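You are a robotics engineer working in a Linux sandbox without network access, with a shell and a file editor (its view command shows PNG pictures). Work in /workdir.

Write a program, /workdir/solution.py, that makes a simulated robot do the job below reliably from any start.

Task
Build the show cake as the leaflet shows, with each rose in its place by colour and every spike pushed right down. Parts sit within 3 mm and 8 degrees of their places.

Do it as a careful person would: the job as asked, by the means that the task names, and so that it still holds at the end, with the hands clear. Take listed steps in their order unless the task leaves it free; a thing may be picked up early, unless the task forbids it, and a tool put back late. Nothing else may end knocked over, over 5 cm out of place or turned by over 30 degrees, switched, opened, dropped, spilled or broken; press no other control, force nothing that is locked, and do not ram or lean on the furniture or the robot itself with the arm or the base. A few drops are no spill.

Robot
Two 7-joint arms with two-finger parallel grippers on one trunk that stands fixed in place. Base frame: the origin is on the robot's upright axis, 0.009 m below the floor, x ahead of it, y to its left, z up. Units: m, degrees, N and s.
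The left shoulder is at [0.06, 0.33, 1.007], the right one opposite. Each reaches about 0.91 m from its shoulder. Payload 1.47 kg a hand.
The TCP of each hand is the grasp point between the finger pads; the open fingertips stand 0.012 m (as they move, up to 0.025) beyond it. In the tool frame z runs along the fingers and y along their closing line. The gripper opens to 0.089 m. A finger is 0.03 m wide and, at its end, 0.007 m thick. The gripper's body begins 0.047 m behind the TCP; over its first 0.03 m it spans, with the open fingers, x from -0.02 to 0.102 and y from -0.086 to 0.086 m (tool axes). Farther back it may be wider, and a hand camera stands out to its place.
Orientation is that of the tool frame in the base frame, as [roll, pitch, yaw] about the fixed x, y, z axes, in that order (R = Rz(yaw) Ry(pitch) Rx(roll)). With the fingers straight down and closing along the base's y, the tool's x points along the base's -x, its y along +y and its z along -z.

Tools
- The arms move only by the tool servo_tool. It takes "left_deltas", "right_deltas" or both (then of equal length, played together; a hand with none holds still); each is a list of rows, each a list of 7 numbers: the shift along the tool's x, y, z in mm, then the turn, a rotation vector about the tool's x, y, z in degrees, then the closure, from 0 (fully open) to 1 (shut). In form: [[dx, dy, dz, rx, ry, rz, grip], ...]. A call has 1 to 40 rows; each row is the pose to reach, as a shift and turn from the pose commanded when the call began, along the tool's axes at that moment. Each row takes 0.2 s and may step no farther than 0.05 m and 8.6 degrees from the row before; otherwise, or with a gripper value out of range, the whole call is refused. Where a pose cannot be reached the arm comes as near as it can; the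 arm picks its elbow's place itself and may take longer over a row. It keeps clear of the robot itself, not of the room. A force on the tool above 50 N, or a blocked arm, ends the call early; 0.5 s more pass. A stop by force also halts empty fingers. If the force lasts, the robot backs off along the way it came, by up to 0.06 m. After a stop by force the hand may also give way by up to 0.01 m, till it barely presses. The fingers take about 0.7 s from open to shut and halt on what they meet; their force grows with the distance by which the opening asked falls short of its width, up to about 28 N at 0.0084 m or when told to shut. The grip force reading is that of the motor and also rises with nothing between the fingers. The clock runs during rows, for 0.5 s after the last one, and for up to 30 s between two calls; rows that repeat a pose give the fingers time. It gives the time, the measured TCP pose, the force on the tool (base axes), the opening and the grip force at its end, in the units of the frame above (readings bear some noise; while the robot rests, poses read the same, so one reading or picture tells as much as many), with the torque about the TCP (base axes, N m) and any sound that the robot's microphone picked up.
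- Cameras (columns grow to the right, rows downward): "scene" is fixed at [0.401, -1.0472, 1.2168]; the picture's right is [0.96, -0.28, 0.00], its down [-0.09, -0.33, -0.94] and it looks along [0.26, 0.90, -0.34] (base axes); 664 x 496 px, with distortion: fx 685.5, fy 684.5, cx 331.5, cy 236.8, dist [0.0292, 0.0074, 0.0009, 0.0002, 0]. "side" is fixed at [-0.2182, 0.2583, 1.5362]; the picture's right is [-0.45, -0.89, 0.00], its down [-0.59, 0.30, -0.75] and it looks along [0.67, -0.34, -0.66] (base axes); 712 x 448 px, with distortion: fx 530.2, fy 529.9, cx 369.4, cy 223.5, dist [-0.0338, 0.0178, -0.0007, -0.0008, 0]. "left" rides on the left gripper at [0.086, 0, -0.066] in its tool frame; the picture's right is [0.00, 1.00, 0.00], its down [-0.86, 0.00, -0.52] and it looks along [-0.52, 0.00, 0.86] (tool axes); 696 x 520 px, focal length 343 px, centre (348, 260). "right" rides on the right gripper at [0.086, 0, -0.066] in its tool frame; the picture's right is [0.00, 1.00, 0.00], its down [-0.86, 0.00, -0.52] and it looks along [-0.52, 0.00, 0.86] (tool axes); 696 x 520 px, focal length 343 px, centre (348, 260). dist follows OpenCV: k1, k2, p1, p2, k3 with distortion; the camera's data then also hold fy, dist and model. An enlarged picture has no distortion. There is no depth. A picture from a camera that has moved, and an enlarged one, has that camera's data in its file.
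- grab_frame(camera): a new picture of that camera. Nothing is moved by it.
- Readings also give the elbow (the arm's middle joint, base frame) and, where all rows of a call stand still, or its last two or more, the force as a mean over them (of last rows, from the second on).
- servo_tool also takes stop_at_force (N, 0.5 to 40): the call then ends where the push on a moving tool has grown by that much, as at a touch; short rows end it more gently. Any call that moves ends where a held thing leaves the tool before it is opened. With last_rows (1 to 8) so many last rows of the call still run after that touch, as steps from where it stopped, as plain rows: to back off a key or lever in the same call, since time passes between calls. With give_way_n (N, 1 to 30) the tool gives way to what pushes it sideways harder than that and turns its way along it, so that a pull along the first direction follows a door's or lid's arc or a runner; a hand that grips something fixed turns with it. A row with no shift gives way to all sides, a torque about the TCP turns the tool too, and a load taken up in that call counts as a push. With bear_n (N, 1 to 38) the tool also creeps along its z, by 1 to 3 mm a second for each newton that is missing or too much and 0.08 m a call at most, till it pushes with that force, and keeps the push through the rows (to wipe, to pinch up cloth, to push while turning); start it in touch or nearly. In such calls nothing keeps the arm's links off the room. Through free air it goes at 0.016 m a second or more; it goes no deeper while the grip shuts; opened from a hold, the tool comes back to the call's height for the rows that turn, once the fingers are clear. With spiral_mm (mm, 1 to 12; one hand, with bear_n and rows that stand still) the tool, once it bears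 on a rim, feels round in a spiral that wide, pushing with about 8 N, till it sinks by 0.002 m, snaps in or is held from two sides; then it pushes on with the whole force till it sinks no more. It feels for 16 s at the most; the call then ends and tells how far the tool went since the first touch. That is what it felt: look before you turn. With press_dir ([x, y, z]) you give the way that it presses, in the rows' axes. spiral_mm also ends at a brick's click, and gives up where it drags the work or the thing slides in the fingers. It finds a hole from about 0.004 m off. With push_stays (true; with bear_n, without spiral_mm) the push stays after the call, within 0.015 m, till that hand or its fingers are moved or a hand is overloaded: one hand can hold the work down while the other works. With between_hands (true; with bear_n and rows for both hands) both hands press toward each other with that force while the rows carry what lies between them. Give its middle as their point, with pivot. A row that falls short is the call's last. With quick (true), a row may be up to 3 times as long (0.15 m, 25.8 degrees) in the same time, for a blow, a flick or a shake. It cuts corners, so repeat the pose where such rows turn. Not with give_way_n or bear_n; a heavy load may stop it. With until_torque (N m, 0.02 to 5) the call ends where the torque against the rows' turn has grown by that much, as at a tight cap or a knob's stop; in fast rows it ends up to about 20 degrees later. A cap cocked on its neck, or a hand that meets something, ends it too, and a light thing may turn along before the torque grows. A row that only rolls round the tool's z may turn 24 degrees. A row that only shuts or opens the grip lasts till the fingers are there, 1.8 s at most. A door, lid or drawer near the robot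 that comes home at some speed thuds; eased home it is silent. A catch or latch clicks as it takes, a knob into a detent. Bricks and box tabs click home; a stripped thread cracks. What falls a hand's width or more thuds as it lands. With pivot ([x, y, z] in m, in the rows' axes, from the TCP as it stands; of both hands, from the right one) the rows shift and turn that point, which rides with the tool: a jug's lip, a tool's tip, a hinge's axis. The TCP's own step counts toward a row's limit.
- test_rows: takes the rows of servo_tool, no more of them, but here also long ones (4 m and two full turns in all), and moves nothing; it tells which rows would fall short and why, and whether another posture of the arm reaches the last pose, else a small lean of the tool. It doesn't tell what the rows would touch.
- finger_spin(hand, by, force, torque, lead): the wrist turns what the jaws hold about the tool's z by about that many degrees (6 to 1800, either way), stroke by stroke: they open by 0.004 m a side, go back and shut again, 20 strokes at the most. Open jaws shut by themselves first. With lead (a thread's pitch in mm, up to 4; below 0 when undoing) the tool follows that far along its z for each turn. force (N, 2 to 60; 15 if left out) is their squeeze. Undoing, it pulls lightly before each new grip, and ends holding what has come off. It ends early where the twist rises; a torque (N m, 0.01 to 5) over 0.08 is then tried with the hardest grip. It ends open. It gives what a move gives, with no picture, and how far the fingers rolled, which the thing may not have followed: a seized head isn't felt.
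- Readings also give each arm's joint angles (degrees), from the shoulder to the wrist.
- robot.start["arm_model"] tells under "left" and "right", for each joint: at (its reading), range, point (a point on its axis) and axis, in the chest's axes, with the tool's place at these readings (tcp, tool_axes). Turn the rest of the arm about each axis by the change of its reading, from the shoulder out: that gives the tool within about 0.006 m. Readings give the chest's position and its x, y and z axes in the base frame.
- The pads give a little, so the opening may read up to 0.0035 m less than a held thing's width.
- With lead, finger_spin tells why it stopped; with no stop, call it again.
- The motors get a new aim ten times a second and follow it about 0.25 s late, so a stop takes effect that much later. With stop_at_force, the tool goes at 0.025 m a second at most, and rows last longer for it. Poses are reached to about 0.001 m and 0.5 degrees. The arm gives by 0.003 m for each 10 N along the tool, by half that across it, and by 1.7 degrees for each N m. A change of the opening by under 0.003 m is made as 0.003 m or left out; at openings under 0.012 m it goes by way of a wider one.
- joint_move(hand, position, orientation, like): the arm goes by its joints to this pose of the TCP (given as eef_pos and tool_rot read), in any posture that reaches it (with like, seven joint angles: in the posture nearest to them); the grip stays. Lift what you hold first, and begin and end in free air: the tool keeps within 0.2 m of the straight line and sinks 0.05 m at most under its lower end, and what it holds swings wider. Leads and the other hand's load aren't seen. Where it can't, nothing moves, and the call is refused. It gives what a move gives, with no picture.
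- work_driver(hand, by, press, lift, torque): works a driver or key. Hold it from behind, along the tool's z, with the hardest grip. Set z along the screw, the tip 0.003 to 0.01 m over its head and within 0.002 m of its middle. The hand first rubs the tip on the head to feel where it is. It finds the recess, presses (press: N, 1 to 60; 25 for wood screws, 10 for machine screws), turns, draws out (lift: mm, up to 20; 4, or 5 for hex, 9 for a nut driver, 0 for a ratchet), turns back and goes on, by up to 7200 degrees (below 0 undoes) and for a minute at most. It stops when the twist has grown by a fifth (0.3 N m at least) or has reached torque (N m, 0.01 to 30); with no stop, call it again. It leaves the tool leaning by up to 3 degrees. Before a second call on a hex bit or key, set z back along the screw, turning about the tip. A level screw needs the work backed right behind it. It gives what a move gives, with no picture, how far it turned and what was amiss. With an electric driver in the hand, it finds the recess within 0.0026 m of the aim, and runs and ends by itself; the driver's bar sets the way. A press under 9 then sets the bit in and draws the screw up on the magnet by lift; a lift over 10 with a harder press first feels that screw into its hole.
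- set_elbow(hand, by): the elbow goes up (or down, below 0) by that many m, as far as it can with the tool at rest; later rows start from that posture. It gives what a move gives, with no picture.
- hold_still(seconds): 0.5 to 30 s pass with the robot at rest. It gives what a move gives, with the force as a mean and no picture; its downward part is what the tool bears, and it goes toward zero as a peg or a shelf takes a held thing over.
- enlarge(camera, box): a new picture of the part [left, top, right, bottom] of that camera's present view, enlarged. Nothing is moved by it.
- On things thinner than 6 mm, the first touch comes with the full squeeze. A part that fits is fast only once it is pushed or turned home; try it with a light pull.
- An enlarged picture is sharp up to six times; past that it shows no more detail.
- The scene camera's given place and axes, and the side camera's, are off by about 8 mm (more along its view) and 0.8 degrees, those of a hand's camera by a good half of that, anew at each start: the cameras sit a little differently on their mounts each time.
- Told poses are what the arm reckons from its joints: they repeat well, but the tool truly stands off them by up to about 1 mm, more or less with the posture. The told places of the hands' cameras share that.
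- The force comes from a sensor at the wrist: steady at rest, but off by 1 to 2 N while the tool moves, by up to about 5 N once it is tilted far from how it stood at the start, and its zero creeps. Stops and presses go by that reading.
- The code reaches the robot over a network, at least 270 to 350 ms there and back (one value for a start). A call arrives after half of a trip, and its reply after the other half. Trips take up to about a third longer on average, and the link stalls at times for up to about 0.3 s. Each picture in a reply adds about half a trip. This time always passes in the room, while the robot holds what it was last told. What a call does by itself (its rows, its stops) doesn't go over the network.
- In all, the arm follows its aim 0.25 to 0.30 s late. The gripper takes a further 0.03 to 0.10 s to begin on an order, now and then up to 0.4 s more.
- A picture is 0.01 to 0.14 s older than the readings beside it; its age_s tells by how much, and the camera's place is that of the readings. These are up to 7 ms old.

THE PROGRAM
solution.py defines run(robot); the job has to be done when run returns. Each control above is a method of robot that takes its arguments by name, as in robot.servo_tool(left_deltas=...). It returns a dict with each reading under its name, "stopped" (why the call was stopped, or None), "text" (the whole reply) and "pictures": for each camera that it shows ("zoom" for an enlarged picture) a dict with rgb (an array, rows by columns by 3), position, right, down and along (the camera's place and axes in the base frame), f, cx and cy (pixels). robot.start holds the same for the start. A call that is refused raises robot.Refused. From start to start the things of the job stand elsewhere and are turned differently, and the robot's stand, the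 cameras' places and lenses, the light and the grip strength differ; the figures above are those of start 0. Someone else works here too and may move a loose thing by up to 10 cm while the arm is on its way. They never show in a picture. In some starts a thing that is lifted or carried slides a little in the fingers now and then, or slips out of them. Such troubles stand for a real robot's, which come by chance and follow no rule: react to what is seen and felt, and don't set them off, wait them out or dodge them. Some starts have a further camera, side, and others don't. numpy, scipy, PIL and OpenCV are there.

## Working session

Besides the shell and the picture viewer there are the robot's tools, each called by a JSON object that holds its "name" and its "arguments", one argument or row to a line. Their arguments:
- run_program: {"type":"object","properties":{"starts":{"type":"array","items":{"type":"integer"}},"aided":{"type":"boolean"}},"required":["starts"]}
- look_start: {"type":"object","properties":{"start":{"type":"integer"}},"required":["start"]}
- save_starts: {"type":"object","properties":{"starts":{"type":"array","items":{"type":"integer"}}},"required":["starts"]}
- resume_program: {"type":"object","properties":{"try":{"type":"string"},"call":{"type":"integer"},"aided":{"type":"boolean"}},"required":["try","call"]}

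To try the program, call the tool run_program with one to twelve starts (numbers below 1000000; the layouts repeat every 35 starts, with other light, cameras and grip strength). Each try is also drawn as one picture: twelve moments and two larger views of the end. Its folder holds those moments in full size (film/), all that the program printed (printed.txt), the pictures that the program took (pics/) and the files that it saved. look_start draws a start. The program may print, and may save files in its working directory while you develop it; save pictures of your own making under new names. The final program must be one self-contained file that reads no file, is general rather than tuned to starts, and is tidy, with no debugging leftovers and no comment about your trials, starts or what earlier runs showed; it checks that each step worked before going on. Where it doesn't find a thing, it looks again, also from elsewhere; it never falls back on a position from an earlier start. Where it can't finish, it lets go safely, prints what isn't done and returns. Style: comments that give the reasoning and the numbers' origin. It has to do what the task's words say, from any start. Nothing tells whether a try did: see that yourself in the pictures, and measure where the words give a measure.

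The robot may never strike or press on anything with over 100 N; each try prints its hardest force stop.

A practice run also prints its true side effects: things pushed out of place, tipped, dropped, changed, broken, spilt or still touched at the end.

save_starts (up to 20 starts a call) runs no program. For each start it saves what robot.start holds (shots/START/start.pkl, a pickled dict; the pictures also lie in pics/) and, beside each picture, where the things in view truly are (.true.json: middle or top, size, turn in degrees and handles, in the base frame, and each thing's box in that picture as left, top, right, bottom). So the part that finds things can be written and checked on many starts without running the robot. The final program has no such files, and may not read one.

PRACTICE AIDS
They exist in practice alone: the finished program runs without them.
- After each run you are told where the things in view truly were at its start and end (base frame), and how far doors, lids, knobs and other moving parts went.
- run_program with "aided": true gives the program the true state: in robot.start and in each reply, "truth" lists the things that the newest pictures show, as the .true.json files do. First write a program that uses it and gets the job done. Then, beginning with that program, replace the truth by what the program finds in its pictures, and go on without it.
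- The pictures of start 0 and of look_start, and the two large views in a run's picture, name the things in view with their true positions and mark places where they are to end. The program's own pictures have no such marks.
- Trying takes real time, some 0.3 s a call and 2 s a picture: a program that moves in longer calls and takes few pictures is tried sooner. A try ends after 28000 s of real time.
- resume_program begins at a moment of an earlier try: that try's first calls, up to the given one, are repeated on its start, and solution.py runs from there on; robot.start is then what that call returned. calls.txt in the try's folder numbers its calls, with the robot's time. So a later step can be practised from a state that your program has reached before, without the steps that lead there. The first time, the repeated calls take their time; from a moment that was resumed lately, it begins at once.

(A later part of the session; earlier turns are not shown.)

```bash
cd /workdir && ls && wc -l src/*.py && cat build.sh final.sh resume.sh
```

```text
build.sh
crop.py
dev.py
e1.py
exp
final.sh
hs.py
lg.sh
lint.py
mont.py
o1.txt
o2.txt
old
pics
rep.py
resume.sh
runs
shots
solution.py
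src
st.py
start0
syn.py
t.py
t1.py
t2.py
t3.py
t4.py
t5.py
tf.py
top.py
truth.py
v
   110 src/a_head.py
    84 src/b_kin.py
   270 src/c_solid.py
   315 src/d_view.py
   314 src/e_arm.py
   139 src/f_holes.py
   336 src/g_table.py
   170 src/h_plan.py
   558 src/i_job.py
  2296 total
cat src/[a-z]_*.py exp/dbg.py > solution.py; python3 -c "import ast;ast.parse(open('solution.py').read())"; d=old/b$(date +%d%H%M%S); mkdir -p $d; cp src/*.py $d; date
cat src/[a-z]_*.py | grep -v '^ *trace' > solution.py; python3 -c "import ast;ast.parse(open('solution.py').read())"; cp solution.py old/final$(date +%d%H%M%S).py; awk 'length>100{print NR": "$0}' solution.py; grep -n trace solution.py; wc solution.py
# usage: sh resume.sh 010_start0 123
sh build.sh; echo "STATE='$(base64 -w0 runs/$1/d$2_state.pkl)'" >> solution.py
```

```bash
cd /workdir && cat src/i_job.py
```

```text
# --------------------------------------------------------------------- job

ENTERED = 2 * MM  # a tip that has sunk this far is in the hole's mouth, not on the icing
ENGAGED = 6 * MM  # this deep in its hole, a part stands by itself
STUCK = 2.5 * MM  # a push that ends this much short has surely not got home
PROUD = 'stands proud'

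# Where to look, as x and y from the large tier (m), and from which azimuth and tilt.
# Together they show all of the table that the hands reach, each part of it several times.
SURVEY_STATIONS = {
    'left': [(0.03, 0.03, 100, 20), (0.15, 0.22, 150, 20), (0.13, 0.42, 190, 30),
             (0.03, 0.35, 110, 25), (-0.1, 0.4, 180, 10), (0.03, 0.33, 200, 30),
             (-0.12, 0.2, 180, 5)],
    'right': [(0.05, 0, 250, 15), (0.2, -0.22, 190, 30), (-0.15, -0.22, 180, 5),
              (-0.03, -0.35, 130, 25), (-0.15, -0.46, 200, 10), (0.2, -0.4, 170, 30),
              (-0.03, -0.35, 270, 25), (0.06, -0.48, 100, 10)]}


def straightened(part):
    """The part upright if it is nearly so, or else with its x axis level if it is round."""
    kind = part.shape
    if np.radians(part.tilt) * kind.radius < 5 * MM + 2 * kind.core.rough:
        tip = part.core - part.size * kind.core.middle * UP
        return part.posed(level(np.r_[tip, part.yaw]))
    if kind.period:
        return part
    upright = level(np.r_[part.pose[:3, 3], heading(part.axis) + 90])
    return part.posed(upright @ turn('x', part.tilt))


def fault(part, home):
    """What is wrong with a part that should be at home.

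    A part near its place can only be that low with its spike in the hole, and then the hole
    holds it within the task's 3 mm and 8 degrees. So the height is judged most strictly.
    """
    off, period = part.core - home.core, part.shape.period
    if norm(off[:2]) > 4 * MM + 0.2 * max(off[2], 0) or part.tilt > 8:
        return 'stands askew'
    if period and abs(wrap(part.yaw - home.yaw, period)) > 6:
        return 'is turned'
    if off[2] > 1.5 * MM + part.shape.core.rough / 3:
        return PROUD
    return None


def in_fingers(part, jaws, views, others):
    """A held part as the pictures show it.

    Flat pads let it shift between them and turn about their closing line, jaws, but little else.
    """
    kind, axis = part.shape, part.axis
    across, grip = unit(np.cross(jaws, axis)), part.at(kind.grips[0][0] * MM * UP)
    about = frame(grip, np.c_[across, jaws, np.cross(across, jaws)])
    in_pads = inverse(frame(grip, np.c_[across, np.cross(axis, across), axis])) @ part.pose

    def fitted(start, shift, lean, blur):
        skew = 0.4 if kind.radius > 0.03 else 5  # a rose's short rim can sit askew between them
        spin = min(lean, 4) if kind.period else 0
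        doubt = [shift, min(shift, 2 * MM), shift, min(lean, skew), lean, spin]
        fit = start.posed(best_move([start], views, others, about, doubt, blur) @ start.pose)
        return worth(fit, views, others), fit

    part = part.posed(about @ in_pads)
    shifts = frame(grid(range(-20, 21, 4), [0], range(-20, 21, 4)) @ about[:3, :3].T * MM)
    starts = best_first(scanned(part.posed(about @ pivot @ in_pads), shifts, views, others, 3 * MM)
                        for pivot in turn('y', np.arange(-96, 97, 8)))
    merit, seen = fitted(part, MM, 0.4, 1.5 * MM)
    slid = [fitted(start, 8 * MM, 10, 3 * MM) for start in (part, *starts[:2])]
    trace('   slid?', merit, *[(m, fit.tilt) for m, fit in slid])
    # Noise can pass for a small tilt, so a slide counts only if it fits clearly better.
    seen = best_first([(merit + 0.04 * agreement([seen], views, others)[1], seen), *slid])[0]
    return spun(seen, views, others)


def near_home(home, views, others):
    """A part let go at its place, as the pictures show it: at any depth, or fallen over."""
    kind = home.shape
    lean = 3 if kind.radius > 0.03 else 0.5  # a round bloom hardly shows a lean
    fits = [refined(home.posed(shifted(home.pose, up * UP)), views, others, 3 * MM, lean=lean)
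            for up in np.arange(0, kind.spike, 7 * MM)]
    fits = [max(fits, key=lambda fit: agreement([fit], views, others)[0])]
    if kind.rests[1:]:
        icing = home.at(kind.spike * UP)[2]
        fits.append(searched(kind, home.size, home.core, views, others, icing, kind.rests[1:]))
    return max(fits, key=lambda fit: worth(fit, views, others))


def face(arm, sights, blockers, tilt, covered, useless=()):
    """Point the camera at the sights: square to the covered views, away from the useless ones."""
    target = sights.mean(0)
    ways = grid(np.arange(0, 360, 15), (20, 35, 50, 62, 72))
    rays = np.array([direction(*way) for way in ways])
    costs = ((ways[:, 1] - tilt) / 25) ** 2
    costs += [6 * hidden(sights, target + 0.3 * ray, blockers, 2 * MM).mean() for ray in rays]
    for view in covered:
        costs += 2.5 * np.cos(np.radians(ways[:, 0] - heading(view.eye - target))) ** 4
    for view in (*covered, *useless):
        costs += 3 * np.maximum(rays @ unit(view.eye - target), 0) ** 12
    near_enough = norm(target + 0.3 * rays - arm.chain.shoulder) < 0.85
    arm.aim(target, rays[near_enough], costs[near_enough], (0.22, 0.29, 0.38))


class Job:
    def __init__(self, robot):
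        self.table, readings = Table(), dict(robot.start)
        self.arms = [Arm(robot, side, readings, self.table) for side in ('left', 'right')]
        self.left, self.right = self.arms
        self.left.other, self.right.other = self.right, self.left
        self.surveys = 0
        self.jammed = set()  # the places where pressing did not help

    def nearest_arm(self, thing):
        return min(self.arms, key=lambda arm: norm(arm.chain.shoulder - thing.middle))

    # Finding things.

    def find_large_tier(self):
        top = 0.82  # a cake on a table of the usual height; calibration finds the true one
        for x, y in itertools.product((0.52, 0.63, 0.4), (-0.08, 0.1, -0.28, 0.3)):
            arm = self.left if y > 0.15 else self.right
            arm.other.park()
            rays = [direction(180, tilt) for tilt in (10, 30)]
            arm.aim(np.array([x, y, top]), rays, [0, 1], (0.36, 0.45))
            tier = spot_large_tier(arm.picture(), top)
            if tier:
                return tier
        raise Setback('the large tier is nowhere to be seen')

    def get_bearings(self):
        """Step 1: the large tier stands ready. Its holes calibrate both hand cameras."""
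        tier = self.find_large_tier()
        # The parts are at most 0.12 m high; behind the tier stands the leaflet.
        foot, behind = tier.pose[:3, 3], Piece(None, grid((110, 600), (-900, 900), (0, 310)))
        self.table.unseen = [floor_at(foot[2] + 0.125), Thing(Shape([behind]), frame(foot))]
        sightings = []
        for arm in (self.right, self.left):
            arm.other.park()
            sightings += sight_holes(arm, tier)
        self.table.cake = calibrate(self.arms, sightings, tier)

    def survey(self):
        """Look over the whole table, each time from other sides."""
        views = []
        for arm in [arm for arm in self.arms if not arm.held]:
            arm.get_ready(FULL_OPENING)
            for x, y, azimuth, tilt in SURVEY_STATIONS[arm.side]:
                target = self.table.cake.pose[:3, 3] + (x, y, 0.03)
                ray = direction(azimuth + 70 * self.surveys, tilt)
                rays = [unit(ray + k * unit(arm.chain.shoulder - target)) for k in (0, 0.3, 0.8, 2)]
                distance = max(0.42, self.table.skyline(target, target) - target[2] + 0.2)
                try:
                    arm.aim(target, rays, range(len(rays)), (distance, distance + 0.08))
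                except Setback:
                    continue
                views.append(arm.picture())
        self.surveys += 1
        trace_dump('survey', views=views, cake=self.table.cake, seated=list(self.table.seated.values()), places=[p.name for p in self.table.seated])
        self.table.update(views, [arm.held.shape for arm in self.arms if arm.held])
        trace_fit('survey', views, self.table.things(), self.table.things())

    def inspect(self, part):
        """Measure a loose part from near, just before it is taken."""
        table, kind = self.table, part.shape
        arm = self.nearest_arm(part)
        arm.other.park()
        seen, others, views = part, table.things(part), []
        for enough in (None, 0.55, 0.45, 0.38):
            face(arm, seen.at(kind.corners[::9]), [seen, *others], 45, views)
            views.append(arm.close_up(part.middle, kind.radius + 0.025))
            if not enough:
                continue
            fits = [refined(part, views, others, kind.blur),
                    searched(kind, part.size, part.core, views, others, table.height, kind.rests)]
            seen = spun(max(fits, key=lambda fit: worth(fit, views, others)), views, others)
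            share = agreement([seen], views, others)[0] * table.possible(seen, part)
            trace_fit('inspect', views, [seen], others, (seen.middle - part.middle) / MM, part.tilt, seen.tilt)
            # In two pictures a bloom can hide its spike, so a new tilt takes a third.
            if share > enough and (len(views) > 2 or angle(seen.axis, part.axis) < 30):
                part.pose = straightened(seen).pose
                if kind in ROSES:
                    part.shape = rose_kind(seen, views, others)
                return
            if share < 0.3:
                break
        table.loose.remove(part)
        table.phantoms.append(part)
        raise Surprise(f'the {kind.name} is not where it was seen')

    def anchored(self, view, place, part):
        """Shift the view's camera so that the cake is just where it is thought to be.

        The arms' readings are off by a millimetre or so, more than a hole allows. After this
        shift a part is measured against the cake itself, whichever hand's camera looks.
        """
        kinds = [PILLAR if place is TIER_PLACE else place.tier]
        if part.foot < self.table.mouth(place)[2]:  # its own hole is filled
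            kinds += [place.kind, CANDLE]
        anchors = [thing for thing in self.table.built if thing.shape in kinds]
        others = [part, *self.table.things(*anchors)]
        about, doubt = frame(self.table.mouth(place), view.pose[:3, :3]), [4 * MM] * 2 + [0] * 4
        view.shift = -best_move(anchors, [view], others, about, doubt, 3 * MM, roughest=0)[:3, 3]
        share, length = agreement(anchors, [view], others, 0.7 * MM, roughest=0)
        trace('   anchor', view.arm.side, view.shift / MM, share, round(length))
        return share > 0.5 and length > 14

    def cake_gone(self, arm, part):
        """Whether a wide picture shows that the cake has left: then no hand need go nearer."""
        share, length = agreement(self.table.built, [arm.picture()], [part], 2 * MM)
        trace('gone?', share, length)
        return share < 0.25 and length > 150

    def watch(self, arm, place, part, sights, radius, fit, sides=2):
        """Measure a part at its place with either hand's camera, by fit(pictures).

        It looks on till pictures from that many sides show both the sights and the part plainly.
        """
        views, plain, tried, lost = [], [], [], 0
        seen, others = part, self.table.things()
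        blockers, middle = [part, arm.hand(), *others], (part.middle + sights.mean(0)) / 2

        def helps(view):
            apart = [abs(wrap(heading(view.eye - middle) - heading(other.eye - middle), 180))
                     for other in plain]
            return (min(apart, default=90) > 70 / sides
                    and hidden(sights, view.eye, blockers + view.hands).mean() < 0.4)

        for eyes, move in [(arm, False), (arm.other, False)] + [(arm.other, True)] * (sides + 2):
            if move:
                try:
                    face(eyes, sights, blockers, 50, plain, tried)
                except Surprise:
                    raise
                except Setback:
                    break
            else:
                outlook = eyes.outlook()
                in_view = outlook.shows(middle, 40) and norm(outlook.eye - middle) < 0.42
                if not (in_view and (eyes.held or helps(outlook))):
                    continue
            tried.append(eyes.close_up(middle, radius))
            if not self.anchored(tried[-1], place, part):
                trace_fit('lost', tried[-1:], [self.table.tier(place), part], others)
                lost += move
                if not views and (lost == 2 or self.cake_gone(eyes, part)):
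                    break
                continue
            views.append(tried[-1])
            seen, plain = fit(views) if len(views) > 1 else part, []
            for view in views:
                if helps(view) and (seen is part or agreement([seen], [view], others)[0] > 0.5):
                    plain.append(view)
            if len(plain) >= sides:
                break
        if not views:
            raise Surprise('the cake is not where it was seen')
        seen = fit(views) if seen is part else seen
        trace_fit('held' if arm.held else 'check', views, [seen], others, (seen.pose - part.pose)[:3, 3] / MM if arm.held else (seen.middle - part.middle) / MM, seen.tilt, unlevel(inverse(part.pose) @ seen.pose)[3])
        return seen if agreement([seen], plain or views, others)[0] > 0.35 else None

    # Moving things.

    def approach(self, plan):
        plan.arm.failed_poses.append(plan.tool)  # until it has worked
        plan.arm.get_ready(plan.opening)
        plan.arm.travel_to_any([plan.posture])

    def pick(self, plan, part):
        arm, rise = plan.arm, headroom(part, plan.tool)
        if not part.shape.period:
            part.pose = plan.tool @ inverse(plan.grasp.pose)
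        self.approach(plan)
        # A last look: it may have been moved while the hand was on its way.
        views = [arm.close_up(part.middle, part.shape.radius + 0.015)]
        others = self.table.things(part)
        move = best_move([part], views, others, frame(part.middle), [3 * MM] * 2 + [0] * 4, 3 * MM)
        part.pose = move @ part.pose
        share, length = agreement([part], views, others)
        trace_fit('last', views, [part], others, move[:3, 3] / MM)
        if share < 0.3 and length > 20 or norm(move[:3, 3]) > 6 * MM:
            raise Surprise(f'the {part.shape.name} has been moved')
        tool = move @ plan.tool
        try:
            if (arm.slide_to(shifted(tool, 0.8 * rise * UP), 5 * MM, stop_at_force=TOUCH)['stopped']
                    or arm.slide_to(tool, 3 * MM, stop_at_force=TOUCH)['stopped']):
                if arm.pose[2, 3] > tool[2, 3] + 3 * MM:
                    raise Surprise(f'the fingers met something over the {part.shape.name}')
                arm.slide(MM * UP)
            arm.set_opening(0, rows=4)
            if not 0.6 * plan.grasp.width < arm.opening < plan.grasp.width + 5 * MM:
                arm.set_opening(plan.opening)
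                raise Surprise(f'the fingers missed the {part.shape.name}')
            self.table.loose.remove(part)
            arm.failed_poses.pop()
            arm.held, arm.held_width = part.posed(inverse(arm.pose) @ part.pose), arm.opening
        finally:
            arm.slide((tool[2, 3] + rise - arm.pose[2, 3]) * UP, 6 * MM)

    def carry(self, arm, goals):
        """Bring what the arm holds over the best of the goals, and tell which."""
        tools, rise = goals.poses @ inverse(arm.held.pose), headroom(arm.carried, arm.pose)
        if not len(tools):
            raise Setback('there is no room on the table')
        obstacles = nearby(self.table.obstacles(), tools[:, :3, 3])
        # The part never sits just as planned, so the fingers may have to do with less room.
        openings = arm.opening, arm.opening + RELEASE
        costs, postures = landings(arm, tools, openings, obstacles, rise, least=-MM)
        costs += goals.costs + 0.1 * np.abs(postures - arm.joints).max(1)
        fitting = goals.spins % (arm.held.shape.period or 1) == 0
        order = [i for i in np.argsort(costs) if costs[i] < np.inf and fitting[i]]

        def roomy(i):
            """The posture over a goal, a little aside if the load would pass close by something."""
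            poses = shifted(tools[i], np.r_[[rise * UP], ring(0.018, range(0, 360, 30), rise)])
            gaps = np.min([clearance(obstacles, *placed(shifted(poses, height * UP), arm.balls()))
                           for height in (0, 0.02, 0.04, 0.06)], 0)
            q, arrived = arm.chain.solve(poses, postures[i])
            return q[0 if gaps[0] > 8 * MM else np.argmax(gaps + arrived)]

        arm.other.park()
        return goals.poses[order[arm.travel_to_any(map(roomy, order))]]

    def let_go(self, arm):
        part, arm.held = arm.carried, None
        arm.set_opening(max(arm.opening + RELEASE, 14 * MM), rows=3)
        arm.slide(headroom(part, arm.pose) * UP, 6 * MM)
        return part

    def lay_down(self, arm, goals):
        tool = self.carry(arm, goals) @ inverse(arm.held.pose)
        for height, step in ((0.02, 4 * MM), (0, 2 * MM)):
            arm.slide_to(shifted(tool, height * UP), step, stop_at_force=TOUCH)
        self.table.loose.append(self.let_go(arm))

    def relay(self, part, anyhow=False):
        """Move a part to a bare spot of the table if a hand can, and tell whether one could."""
        table = self.table
        goals = rest_goals(table, part, self.nearest_arm(table.cake).chain.shoulder, anyhow)
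        plan = plan_transfer(self.arms, part, goals, table.obstacles(part), anyhow)
        trace_plan('relay' + ' anyhow' * anyhow, plan, part)
        if plan:
            self.pick(plan, part)
            self.lay_down(plan.arm, goals)
        return plan is not None

    def line_up(self, arm, place, sides):
        """See how the part sits in the fingers. Gives the tool pose with its tip on its hole."""
        part, kind, mouth = arm.carried, place.kind, self.table.mouth(place)
        if place is TIER_PLACE:
            among_pillars = ring(0.04, range(0, 360, 90), LARGE_TOP + 0.02)
            sights = np.r_[part.at(CANDLE_HOLES), self.table.cake.at(among_pillars)]
        else:
            around = range(0, 360, 60)
            sights = np.r_[mouth + ring(5 * MM, around), part.at(ring(4 * MM, around, -MM))]
        others = self.table.things()
        seen = self.watch(arm, place, part, sights, 1.1 * kind.radius + 0.015,
                          lambda views: in_fingers(part, arm.pose[:3, 1], views, others), sides)
        if not seen:
            raise Setback(f'the {kind.name} cannot be made out in the fingers')
        arm.held.pose = inverse(arm.pose) @ seen.pose
        yaw = heading((inverse(along(mouth, seen.axis)) @ seen.pose)[:3, 0])
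        if kind.period:
            yaw -= wrap(yaw - self.table.cake.yaw, kind.period)
        return level(np.r_[mouth, yaw]) @ inverse(arm.held.pose)

    def push_in(self, arm, tool, full):
        """Go down from the tool pose by full, or till something resists.

        Gives the depth if the hole has taken the spike; if not, the hand comes up again.
        """
        # The joints have some slack: two short steps take it up in the way of the push.
        for height in (5 * MM, 2.5 * MM):
            arm.slide_to(shifted(tool, height * UP), 2 * MM, stop_at_force=TOUCH)
        weight = arm.weigh()
        for push in (TOUCH, 6, 8):  # spikes are a tight fit: firmer, once they are in the hole
            give = 0.3 * MM * push  # the arm yields by that much
            arm.slide_to(shifted(tool, (MM - full - give) * UP), MM, stop_at_force=push)
            depth = tool[2, 3] - arm.pose[2, 3]
            trace('   depth', depth / MM, 'of', full / MM, (arm.pose - tool)[:2, 3] / MM, push, arm.read('ft_force'))
            if not ENTERED < depth < full - give:
                break
        if depth < ENGAGED:
            arm.slide(4 * MM * UP, 2 * MM)
            # A wedged spike takes its tier along, and would tip it over if pulled any farther.
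            if depth < ENTERED or arm.weigh() < weight + 0.7:
                return None
            trace('WEDGED')
            arm.slide(-6 * MM * UP, MM, stop_at_force=2 * TOUCH)
        return depth

    def insert(self, arm, place):
        """Push the held part's spike down its hole and let go. Gives the arm that ends over it."""
        home, tool, misses = self.table.home(place), None, 0
        spike = home.size * place.kind.spike
        for _ in range(6):
            if tool is None:
                goal = self.carry(arm, seat_goals(home))
                waiting, short = arm.pose, goal[2, 3] - home.pose[2, 3]
                tool = shifted(goal, (spike - short) * UP) @ inverse(arm.held.pose)
                full = spike - short if short > MM else spike + MM
            try:
                arm.slide_to(shifted(tool, HOVER * UP), 4 * MM, stop_at_force=TOUCH)
                before, tool = tool, self.line_up(arm, place, 3 if misses else 2)
                swing = angle(tool[:3, :3].T, before[:3, :3].T).max()
                if norm((tool - before)[:3, 3]) > 5 * MM or swing > 8:
                    tool = None  # it sits far from as planned: the fingers' room needs a new check
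                    continue
                # A hole takes the tip from 1.5 mm off, so a ring of tries covers over twice that.
                for offset in [np.zeros(3), *ring(2.2 * MM, range(0, 360, 60) if misses else [])]:
                    depth = self.push_in(arm, shifted(tool, offset), full)
                    if depth:
                        part = self.let_go(arm)
                        return (self.press(part, 6) or arm) if depth < full - STUCK else arm
                misses += 1
            finally:
                if arm.held:
                    arm.slide_to(waiting, 4 * MM, stop_at_force=TOUCH)
        raise Setback(f'{place.name} does not go in')

    def press(self, part, force):
        """Push a part down that sticks in its hole: pulled out, it could lift its tier along.

        Gives the arm that did it, if one could.
        """
        # The small tier would tip, and the heart's thin edge could wedge between the fingertips.
        if part.shape in (SMALL_TIER, HEART):
            return None
        plan = plan_press(self.arms, part, self.table.obstacles())
        if not plan:
            return None
        self.table.loose.append(part)
        self.approach(plan)
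        self.table.loose.remove(part)
        above = plan.arm.pose
        plan.arm.slide_to(shifted(plan.tool, 3 * MM * UP), 4 * MM, stop_at_force=TOUCH)
        plan.arm.slide(-(part.size * part.shape.spike + 5 * MM) * UP, MM, stop_at_force=force)
        trace('pressed', (plan.arm.pose - plan.tool)[:3, 3] / MM)
        plan.arm.slide_to(above, 6 * MM)
        return plan.arm

    def check(self, arm, place):
        """Look whether the part ended at its place, and press it home if it stands proud."""
        home, others, kind = self.table.home(place), self.table.things(), place.kind
        sights = home.at(kind.corners[:, 2].max() * UP + ring(0.012, range(0, 360, 60), 2 * MM))
        sides = 3 if kind is HEART else 2  # seen from its front, the heart hardly shows a turn
        self.table.unchecked = [home]
        for force in (6, 12, 20, None):
            seen = self.watch(arm, place, home, sights, max(0.075, 2 * kind.radius) * 1.1,
                              lambda views: near_home(home, views, others), sides)
            if not seen:
                raise Surprise(f'{place.name} is not in its place')
            self.table.unchecked, wrong = [], fault(seen, home)
            # Right down, its collar would hold it upright. In doubt, one light push does no harm.
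            off = seen.middle - home.middle
            doubt = force == 6 and not wrong and (off[2] > 1.3 * MM or norm(off[:2]) > 2.3 * MM)
            arm = self.press(seen, force) if doubt or force and wrong == PROUD else None
            if not arm:
                break
        if wrong:
            self.table.loose.append(seen)
            self.jammed.add(place)
            raise Setback(f'{place.name} {wrong}')
        self.table.seated[place] = straightened(seen) if place is TIER_PLACE else home

    def seat(self, plan, part, place):
        self.pick(plan, part)
        try:
            arm = self.insert(plan.arm, place)
        except Surprise:
            if not plan.arm.held:
                raise
            self.survey()  # the free hand looks for what has changed
            arm = self.insert(plan.arm, place)
        self.check(arm, place)

    def add_a_part(self, places):
        """Fill one of the open places of a step, or at least bring a part nearer to that."""
        table = self.table
        parts = [part for part in table.loose if any(alike(place.kind, [part]) for place in places)]
        if not parts:
            table.phantoms.clear()
            raise Surprise(f'the part for {places[0].name} is nowhere to be seen')

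        def awkwardness(part):
            """What lies on the cake goes first, then what stands upright and free."""
            away = part.middle - table.cake.middle
            room = clearance(table.things(part), part.core[None], 0)
            return part.tilt / 1000 - min(room, 0.035) - (norm(away[:2]) < 0.13) + 0.01 * norm(away)

        for part in sorted(parts, key=awkwardness):
            self.inspect(part)
            # The hole that it stands in, if any; else the farthest, which near parts would hide.
            suited = [place for place in places if place.kind is part.shape]
            suited.sort(key=lambda place: (not part.overlaps(table.home(place)),
                                           -norm(table.mouth(place))))
            for place in suited:
                home = table.home(place)
                wrong = fault(part, home)
                if not wrong or wrong == PROUD and place not in self.jammed:  # it is in already
                    table.loose.remove(part)
                    return self.check(self.nearest_arm(part), place)
                plan = plan_transfer(self.arms, part, seat_goals(home), table.obstacles(part))
                trace_plan(place.name, plan, part)
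                if plan:
                    return self.seat(plan, part, place)
            # No one grasp will do, as for a rose on its head: lay it down better first.
            if suited and self.relay(part):
                return
        # All are hemmed in: get one out into the open, by its spike if need be.
        if not any(self.relay(part, anyhow=True) for part in parts):
            raise Surprise(f'no hand can take the part for {places[0].name}')

    def empty_hands(self):
        for arm in self.arms:
            if arm.held:
                goals = rest_goals(self.table, arm.carried, arm.chain.shoulder, anyhow=True)
                self.lay_down(arm, goals)

    def build(self):
        """Work through the steps. After a setback, go on from whatever the cameras then show."""
        stale, failures, most = True, 0, 0
        trace(stale := not self.table.loose)
        while self.table.open_places() and failures <= 10:
            trace_state(self)
            try:
                self.empty_hands()
                if not self.table.cake:
                    self.get_bearings()
                if stale:
                    self.survey()
                    stale = False
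                self.add_a_part(self.table.open_places())
                if not self.table.open_places():
                    # The heart turns easily, and two candles bring the fingers close by it.
                    self.check(self.nearest_arm(self.table.seated.pop(HEART_PLACE)), HEART_PLACE)
            except Setback as setback:
                print(f'Setback: {setback}.')
                trace('SETBACK', setback)
                stale |= isinstance(setback, Surprise)
            except (ValueError, IndexError, cv2.error) as error:
                print(f'Setback: what the cameras show makes no sense ({error}).')
                trace('EXCEPTION', __import__('traceback').format_exc())
                stale = True
            failures = 0 if len(self.table.seated) > most else failures + 1
            most = max(most, len(self.table.seated))


def run(robot):
    job = Job(robot)
    trace_resume(job)
    job.build()
    for tidy in (job.empty_hands, job.left.park, job.right.park):
        try:
            tidy()
        except Setback as setback:
            print(f'Setback: {setback}.')
    undone = [place.name for place in PLACES if place not in job.table.seated]
    print('Not done: ' + ', '.join(undone) if undone else 'The cake is built.')
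```

```bash
cd /workdir && cat src/h_plan.py src/c_solid.py
```

```text
# ------------------------------------------------------------------ grasps

Grasp = collections.namedtuple('Grasp', 'cost pose width by_spike')  # pose: in the part's frame
Plan = collections.namedtuple('Plan', 'cost arm grasp tool posture opening')
Goals = collections.namedtuple('Goals', 'poses spins costs')  # where a part may be let go

RELEASE = 8 * MM  # the fingers open by this much to let go
HOVER = 10 * MM  # a spike waits this far over its hole while the cameras look


def headroom(part, tool):
    """How far the hand goes straight up: the spike leaves its hole, or the fingers the part."""
    above_tcp = part.size * (part.shape.corners[:, 2].max() - part.local(tool[:3, 3])[2])
    return max(part.size * part.shape.spike + 0.02, min(above_tcp + 0.03, 0.065), 0.042)


@functools.lru_cache(None)
def grasps(kind, size, anyhow):
    """All ways to hold a part, the soundest first.

    The pads lie along its axis. The hand may lean about their closing line, and the
    part may sit anywhere from deep between the pads to their very corner.
    """
    part, found = Thing(kind, np.eye(4), size), []
    grips = [*kind.grips, *kind.spike_grips] if anyhow else kind.grips
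    # Where on the pads: across them and from their tips (mm), and at what cost.
    seats = [(0, 19, 0.0), (0, 13, 0.1), (0, 8, 0.25), (0, 4, 1.0)]
    seats += [(side * x, depth, cost) for side in (-1, 1)
              for x, depth, cost in ((8, 15, 0.35), (7, 8, 0.5), (11.5, 3.5, 1.5))]
    for (rank, (height, width, spin)), (x, depth, cost), lean in itertools.product(
            enumerate(grips), seats, range(-168, 181, 12)):
        width *= size * MM
        tip = fingertip(width)
        pose = (frame(size * height * MM * UP) @ turn('z', spin) @ turn('y', 180 + lean)
                @ frame((-x * MM, 0, depth * MM - tip)))
        pads = grid(np.linspace(-0.016, 0.016, 17), (width / 2 + MM) * np.array([-1, 1]),
                    tip - np.linspace(-0.002, 0.04, 22), [0])
        if clearance([part], *placed(pose, np.r_[pads, BODY_BALLS]))[0] > 0:
            slant = 0 if anyhow else min((lean / 70) ** 2, 1.5)  # bad for pushing the part in
            found.append(Grasp(cost + 0.15 * rank + slant, pose, width, rank >= len(kind.grips)))
    return sorted(found, key=lambda grasp: grasp.cost)


def landings(arm, tools, openings, obstacles, rise, least=1.2 * MM):
    """The cost of coming straight down by rise on each tool pose, and the posture to start in."""
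    costs, postures = np.full(len(tools), np.inf), np.zeros((len(tools), 7))
    balls, gaps = hand_balls(*openings), np.ones(len(tools))
    left = np.flatnonzero(tools[:, 2, 2] < -0.05)
    for height, obstacle in itertools.product(np.linspace(0, rise, 4), obstacles):
        hands = placed(shifted(tools[left], height * UP), balls)
        gaps[left] = np.minimum(gaps[left], clearance([obstacle], *hands))
        left = left[gaps[left] > least]
        if not len(left):
            return costs, postures
    tools, gaps = tools[left], gaps[left]
    low, arrived = arm.chain.solve(tools)
    high, risen = arm.chain.solve(shifted(tools, rise * UP), low)
    robot = [arm.column(), *arm.other.links(arm.other.parked(arm.other.joints))]
    clear = np.minimum(clearance(obstacles + robot, *arm.limb_balls(low)),
                       clearance(robot, *placed(tools, balls))) > 0.025
    smooth = np.abs(high - low).max(1) < 0.5
    effort = (np.maximum(arm.chain.strain(low), arm.chain.strain(high))
              + np.maximum(1 - gaps / (6 * MM), 0) ** 2 + 3 * (gaps < 0.5 * MM)
              + (angle(tools[:, :3, 2], -UP) / 100) ** 2)
    for failed in arm.failed_poses:
        apart = norm((tools - failed)[:, :3].transpose(0, 2, 1))  # of the three axes and the place
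        effort += 2 * (apart < [0.6, 0.6, 0.6, 0.02]).all(1)
    costs[left], postures[left] = np.where(arrived & risen & clear & smooth, effort, np.inf), high
    return costs, postures


def spins_of(kind):
    return np.arange(0, 360, 180 if kind is HEART else 10)


def seat_goals(home):
    """The part in its place, or a little short of it where the fingers would meet the icing."""
    spins = spins_of(home.shape)
    shorts = [0] if home.shape is SMALL_TIER else [0, 4 * MM, 8 * MM]
    poses = [shifted(home.pose @ turn('z', spins), short * UP) for short in shorts]
    costs = np.repeat(shorts, len(spins)) / (12 * MM)
    return Goals(np.concatenate(poses), np.tile(spins, len(shorts)), costs)


def rest_goals(table, part, shoulder, anyhow=False):
    """The part laid down on a bare spot, best with its top toward that shoulder.

    With anyhow, it may also be set on its tip or its head, as flat as the grasp allows.
    """
    poses, spins, costs = [], [], []
    tilts = [tilt for tilt in part.shape.rests if 0 < tilt < 100] or [0]
    if anyhow:
        tilts += range(0, 181, 15)
    for (rank, spot), tilt, away, spin in itertools.product(
            enumerate(table.free_spots(part, shoulder)), tilts, range(-150, 181, 30), (0, 180)):
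        pose = turn('z', heading(shoulder - spot) + 90 + away) @ turn('x', tilt)
        lying = part.posed(pose @ turn('z', spin + 90 * (part.shape is not HEART)))
        shift = np.r_[(spot - lying.middle)[:2], table.height + 1.5 * MM - lying.foot]
        poses.append(shifted(lying.pose, shift))
        spins.append(spin)
        costs.append(0.5 * rank + (away / 70) ** 2 + abs(tilt - tilts[0]) / 20)
    return Goals(np.reshape(poses, (-1, 4, 4)), np.array(spins), np.array(costs))


def nearby(obstacles, points):
    """The obstacles that a hand at those points could meet, the nearest first."""
    gaps = [obstacle(np.reshape(points, (-1, 3))).min() for obstacle in obstacles]
    return [obstacles[i] for i in np.argsort(gaps) if gaps[i] < 0.33]


def balanced(plan, obstacles):
    """The plan with its fingers opened less, if their backs would all but graze something."""
    def room(opening):
        outside = clearance(obstacles, *placed(plan.tool, finger_balls(opening)))[0]
        return min(outside, (opening - plan.grasp.width) / 3)

    return plan._replace(opening=max(plan.opening - np.arange(4) * MM, key=room))


def plan_transfer(arms, part, goals, obstacles, anyhow=False):
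    """The best arm and grasp to take the part from where it is to one of the goals, or None."""
    best = Plan(np.inf, *[None] * 5)
    if not len(goals.poses):
        return None
    spins = spins_of(part.shape)
    fitting = (spins[:, None] - goals.spins) % (part.shape.period or 10) == 0
    here, there = nearby(obstacles, part.middle), nearby(obstacles, goals.poses[:, :3, 3])
    head = Thing(Shape([piece for piece in part.shape.pieces if piece.middle[2] > part.shape.spike]),
                 part.pose, part.size)
    for grasp, arm in itertools.product(grasps(part.shape, part.size, anyhow), arms):
        if grasp.cost + 0.3 > best.cost:
            break
        ends_upward = (goals.poses @ grasp.pose)[:, 2, 2].min() > 0
        if ends_upward or norm(part.middle - arm.chain.shoulder) > 0.95:
            continue
        tools = part.pose @ turn('z', spins) @ grasp.pose
        rise = headroom(part, tools[0])
        for play, extra in ((11 * MM, 0), (6 * MM, 0.8)):
            openings = grasp.width, grasp.width + play
            taking, postures = landings(arm, tools, openings, [head] * grasp.by_spike + here, rise)
            if taking.min() < np.inf:
                break
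        if grasp.cost + extra + taking.min() >= best.cost:
            continue
        openings = grasp.width, grasp.width + RELEASE
        leaving = landings(arm, goals.poses @ grasp.pose, openings, there, rise)[0] + goals.costs
        totals = grasp.cost + extra + taking + np.where(fitting, leaving, np.inf).min(1)
        i = np.argmin(totals)
        if totals[i] < best.cost:
            best = Plan(totals[i], arm, grasp, tools[i], postures[i], grasp.width + play)
    return balanced(best, here) if best.arm else None


def plan_press(arms, part, obstacles):
    """The best way to set the shut fingertips on a part's top, or None."""
    top = part.at(part.shape.corners[:, 2].max() * UP)
    # With the flat of one tip, or leaning and with its lower end: the lean, and mm across the tip.
    ways = [(0, 0), (0, 9), (0, -9), (-12, -11), (-24, -11), (12, 11), (24, 11)]
    tools = np.concatenate([frame(top) @ turn('z', spins_of(PILLAR)) @ turn('y', 180 + lean)
                            @ frame((-x * MM, 2 * MM, -fingertip(0))) for lean, x in ways])
    plans, obstacles = [], nearby(obstacles, top)
    for arm in arms:
        costs, postures = landings(arm, tools, [0], obstacles, headroom(part, tools[0]))
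        costs += np.repeat(np.abs(ways) @ [1 / 20, 1 / 30], len(tools) // len(ways))
        i = np.argmin(costs)
        plans.append(Plan(costs[i], arm, None, tools[i], postures[i], 0))
    best = min(plans, key=lambda plan: plan.cost)
    return best if best.cost < np.inf else None


# ------------------------------------------------------------------ solids
# An obstacle is anything that, called with points, gives their distances from it.

def rod(a, b, radius):
    def distance(p):
        t = np.clip((p - a) @ (b - a) / max((b - a) @ (b - a), 1e-12), 0, 1)
        return norm(p - a - t[..., None] * (b - a)) - radius
    return distance


def floor_at(height):
    return lambda p: p[..., 2] - height


def padded(obstacle, by):
    return lambda p: obstacle(p) - by


def clearance(obstacles, centres, radii):
    """The least gap between the obstacles and each of n sets of balls."""
    return np.min([(obstacle(centres) - radii).min(-1) for obstacle in obstacles], 0, initial=1)


def placed(poses, balls):
    """Balls (x, y, z, radius) carried to each of n poses, as clearance takes them."""
    poses = np.asarray(poses).reshape(-1, 4, 4)
    return balls[:, :3] @ poses[:, :3, :3].transpose(0, 2, 1) + poses[:, None, :3, 3], balls[:, 3]


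class Piece:
    """A convex lump of one colour, given in mm. The true outline strays from it by rough."""

    def __init__(self, colour, corners, rough=0.0):
        hull = ConvexHull(np.asarray(corners) * MM)
        planes = np.unique(hull.equations.round(7), axis=0)
        self.colour, self.rough, self.corners = colour, rough * MM, hull.points[hull.vertices]
        self.normals, self.offsets = planes[:, :3], planes[:, 3]
        self.half = np.ptp(self.corners, axis=0) / 2
        self.middle = self.corners.min(0) + self.half
        self.radius = norm(self.corners - self.middle).max()

    def distance(self, points):
        return (points @ self.normals.T + self.offsets).max(-1)

    def exits(self, points, rays, margin):
        """How far on from each point its line leaves the piece; -inf where it misses it."""
        slopes = rays @ self.normals.T + 1e-12
        t = (margin - points @ self.normals.T - self.offsets) / slopes
        enter, leave = np.where(slopes < 0, t, -9).max(1), np.where(slopes > 0, t, 9).min(1)
        return np.where(enter < leave, leave, -np.inf)


class Lathe(Piece):
    """A round piece, from (radius, height) pairs."""

    def __init__(self, colour, profile, rough=0.0, at=(0, 0, 0)):
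        azimuths = np.arange(0, 360, 20 if max(profile)[0] < 20 else 7.5)
        corners = np.concatenate([ring(r, azimuths, z) for r, z in profile])
        super().__init__(colour, corners + at, rough)

    def distance(self, points):
        p = points - self.middle
        out, up = norm(p[:, :2]) - self.half[0], np.abs(p[:, 2]) - self.half[2]
        return np.where((out > 0) & (up > 0), np.hypot(out, up), np.maximum(out, up))


class Shape:
    """Pieces that make one rigid body."""

    def __init__(self, pieces):
        self.pieces = pieces
        self.corners = np.concatenate([piece.corners for piece in pieces])
        self.middle = (self.corners.min(0) + self.corners.max(0)) / 2
        self.radius = norm(self.corners - self.middle).max()
        self.bounds = np.array([(*piece.middle, piece.radius) for piece in pieces])


class Thing:
    """A shape at a pose, enlarged by a factor. It serves as an obstacle too."""

    def __init__(self, shape, pose, size=1.0):
        self.shape, self.pose, self.size = shape, pose, size

    def at(self, points):
        return apply(self.pose, self.size * np.asarray(points))

    def local(self, points):
        return (points - self.pose[:3, 3]) @ self.pose[:3, :3] / self.size

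    def posed(self, pose):
        return Thing(self.shape, pose, self.size)

    @property
    def middle(self):
        return self.at(self.shape.middle)

    @property
    def core(self):
        return self.at(self.shape.core.middle * UP)

    @property
    def axis(self):
        return self.pose[:3, 2]

    @property
    def tilt(self):
        return angle(self.axis, UP)

    @property
    def yaw(self):
        return heading(self.pose[:3, 0])

    @property
    def foot(self):
        return self.at(self.shape.corners)[:, 2].min()

    def overlaps(self, other):
        if not self.shape.rests:  # a holder has parts over it, but nothing in it
            inner = self.at(self.shape.middle + 0.6 * (self.shape.corners - self.shape.middle))
            return min(self(other.middle[None])[0], other(inner).min()) < -5 * MM
        return other(self.core[None])[0] < 2.5 * MM

    def balls(self):
        """Its corners and its axis as small balls, for when it is carried."""
        corners = self.shape.corners
        points = np.r_[corners[::3], np.linspace(0, corners[:, 2].max(), 9)[:, None] * UP]
        return np.c_[self.at(points), np.full(len(points), 2 * MM)]

    def __call__(self, points):
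        distances = norm(points - self.middle) - self.size * self.shape.radius
        near = distances < 0.1
        if near.any():
            local = self.local(points[near])
            distances[near] = self.size * np.min([p.distance(local) for p in self.shape.pieces], 0)
        return distances

    def crossed(self, points, eye, margin=0.0):
        """Each piece on the lines from points to eye, with those lines and where they leave it."""
        local, eye, bounds = self.local(points), self.local(eye), self.shape.bounds
        rays, to_middles = unit(eye - local), bounds[:, :3] - eye
        near = norm(to_middles) ** 2 - (rays @ to_middles.T) ** 2 < (bounds[:, 3] + margin) ** 2
        for i in np.flatnonzero(near.any(0)):
            lines, piece = np.flatnonzero(near[:, i]), self.shape.pieces[i]
            yield piece, lines, piece.exits(local[lines], rays[lines], margin)


# ----------------------------------------------------------------- gripper

FULL_OPENING = 0.089


def fingertip(opening):
    """How far the tips stand beyond the TCP: they swing on links of 55 mm."""
    return np.sqrt(0.055 ** 2 - (0.0355 - (FULL_OPENING - opening) / 2) ** 2) - 0.030


def finger_balls(opening):
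    """Both fingers as balls: a plate 7 mm thick, backed by a rib up to 13 mm, then the links."""
    tip, y = fingertip(opening) / MM, opening / 2 / MM
    balls = [(x, y + 3.5, tip - 3.5, 3.5) for x in np.linspace(-11.5, 11.5, 6)]
    balls += [(x, y + 3.5, tip - z, 3.5) for x in (-11.5, 11.5) for z in range(8, 39, 5)]
    balls += [(x, y + 6.5, tip - z, 6.5) for x in (-3.5, 3.5) for z in (13, 19, 26, 33, 40)]
    balls += [(x, y + 9, tip - 48, 10) for x in (-5, 5)]
    balls += [(0, y + 9 + k * (30 - y) / 3, tip - 48 - 11 * k, 15) for k in (1, 2)]
    balls += [(0, y + 28, tip - 66, 12), (0, 0.6 * y + 44, tip - 82, 16),
              (0, 0.3 * y + 44, tip - 100, 16)]
    balls = np.array(balls) * MM
    return np.r_[balls, balls * [1, -1, 1, 1]]


# Housing, plug, camera with its stalk and flange, as the cameras show them (mm, tool axes).
BODY_BALLS = MM * np.array(
    [(x, y, -61, 15) for x in (-12, 12) for y in (-38, -19, 0, 19, 38)]
    + [(0, y, -82, 33) for y in (-26, 0, 26)] + [(0, y, -112, 40) for y in (-18, 18)]
    + [(-46, 0, z, 22) for z in (-95, -120)] + [(90, 0, -73, 26)]
    + [(x, 0, z, 13) for x, z in ((74, -87), (61, -97), (48, -107))]
    + [(0, 0, -z, 55) for z in (150, 185, 220, 255)])


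def hand_balls(*openings):
    return np.concatenate([*map(finger_balls, openings), BODY_BALLS])


@functools.lru_cache(None)
def hand_shape(opening_mm):
    """The hand as blocks, to tell what it hides."""
    tip, y = fingertip(opening_mm * MM) / MM, opening_mm / 2
    blocks = [grid((-half, half), (side * y, side * (y + thick)), (tip - top, tip - end))
              for side in (-1, 1) for half, thick, end, top in
              ((15, 7, 0, 40), (9, 13, 8, 40), (13, 20, 38, 60), (15, 45, 55, 85))]
    blocks += [grid((-25, 25), (-52, 52), (-70, -47)), grid((-40, 40), (-56, 56), (-260, -70))]
    return Shape([Piece(None, corners) for corners in blocks])


# ------------------------------------------------------------------- parts
# All sizes were measured in the hand cameras' pictures. One factor, found anew at
# each start, enlarges them all. A part's origin is the tip of its spike or its foot.

class Kind(Shape):
    """A sort of thing on the table."""

    def __init__(self, name, pieces, core, blur, spot, period=0, rests=(), spike=0, grips=(),
                 spike_grips=()):
        super().__init__(pieces)
        self.name = name
        self.core = pieces[core]  # the piece that is looked for first,
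        self.blur = blur * MM  # in pictures blurred by this much,
        self.spot = spot * MM  # as a spot narrower than this
        self.period = period  # the turn after which it looks the same; 0 if it is round
        self.rests = rests  # the tilts at which it comes to rest; none if it only stands
        self.spike = spike * MM  # how deep it goes into its place
        self.grips = grips  # how to hold it: height and width (mm), and the turn of the jaws
        self.spike_grips = spike_grips  # these only serve to get it out of a tight spot


def gold_rims(places, radius):
    return [Lathe('rim', [(radius, -0.1), (radius, 0.1)], at=place / MM) for place in places]


def rose_model(colour):
    bloom = [(10.5, 21.5), (13, 27), (14.3, 33), (12, 38), (6, 40.5)]
    return Kind(f'{colour} rose', [
        Lathe('green', [(1, 0), (2.5, 3), (2.5, 20)]), Lathe('green', [(8, 19.8), (11, 21.5)], 1.5),
        Lathe('gold' if colour == 'yellow' else 'rosy', bloom, 1.5)],
        core=2, blur=4, spot=42, rests=(0, 61.5, 90, 138, 180), spike=20, grips=[(30, 29.5, 0)],
        spike_grips=[(12, 5, 0), (7, 5, 0)])


def heart_half(side):
    edge = [(0, 38), (2, 38), (19.3, 55), (22.7, 60), (24, 66), (23, 71), (19.5, 75), (16, 77.3),
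            (11, 78), (5, 75.5), (0, 69)]
    return Piece('copper', [(side * x, y, z) for x, z in edge for y in (-2, 2)])


LARGE_TOP, SMALL_TOP, POST_TOP = 87 * MM, 67 * MM, 92 * MM
ROSE_HOLES = ring(102 * MM, [-150, -120, -90, -60, -30], LARGE_TOP)
PILLAR_HOLES = ring(66 * MM, [45, 135, -135, -45], LARGE_TOP)
CANDLE_HOLES = ring(35 * MM, [0, 90, 180, -90], SMALL_TOP)
RACK_HOLES = grid(range(-100, 101, 50), [0], [32]) * MM
LARGE_RIMS = gold_rims(ROSE_HOLES, 4.1) + gold_rims(PILLAR_HOLES, 6.6)

ROSES = PINK_ROSE, RED_ROSE, YELLOW_ROSE = tuple(map(rose_model, ('pink', 'red', 'yellow')))
PILLAR = Kind('pillar', [Lathe('white', profile) for profile in (
    [(2, 0), (5, 6), (5, 26)], [(11, 26), (11, 29), (8, 33)], [(8, 33), (7.3, 79)],
    [(7.3, 79), (10, 83), (10, 87)], [(4, 87), (4, 91), (1.3, 96)])],
    core=2, blur=4, spot=32, rests=(0, 90), spike=26, grips=[(85, 21.5, 0)],
    spike_grips=[(15, 10, 0)])
CANDLE = Kind('candle', [
    Lathe('white', [(1.2, 0), (2.5, 3), (2.5, 15.5)]), Lathe('white', [(6, 15.5), (7, 24)]),
    Lathe('orange', [(4, 24), (4, 72.5), (1.5, 76)], 0.5), Lathe(None, [(0.6, 76), (0.6, 80)])],
    core=2, blur=3, spot=16, rests=(0, 93), spike=15.5, grips=[(62, 8.2, 0), (44, 8.2, 0)],
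    spike_grips=[(9, 5, 0)])
HEART = Kind('heart', [
    heart_half(-1), heart_half(1), Lathe('copper', [(1, 0), (2.5, 3), (2.5, 22)]),
    Lathe('copper', [(7, 22), (7, 31), (2, 38)])],
    core=0, blur=3, spot=55, period=180, rests=(0, 96), spike=21, grips=[(64, 4, 0), (26, 14, 90)],
    spike_grips=[(12, 5, 90)])
SMALL_TIER = Kind('small tier', [
    Lathe('gold', [(9, 67), (9, 92)]), Lathe('white', [(76.5, 0), (76.5, 5)], 1.5),
    Lathe('icing', [(49, 5), (49, 64), (46, 66.8)], 1.5)] + gold_rims(CANDLE_HOLES, 4.1),
    core=2, blur=4, spot=120, period=90, rests=(0,), spike=9, grips=[(85, 18.2, 0)])
LARGE_TIER = Kind('large tier', [
    Lathe('icing', [(125, 8), (125, 83), (121, 86.8)], 2), Lathe('gold', [(142, 0), (142, 8)], 2),
    Lathe(None, [(131, 8), (131, 14)])] + LARGE_RIMS, core=0, blur=12, spot=330, period=360)
BLOCK = Kind('block', [Piece('dark', grid((-105, 105), (-85, 85), (0, 32)), 2)],
             core=0, blur=10, spot=220, period=180)
RACK = Kind('rack', [Piece('dark', grid((-126, 126), (-28.5, 28.5), (0, 32)), 2)],
            core=0, blur=8, spot=90, period=180)
```

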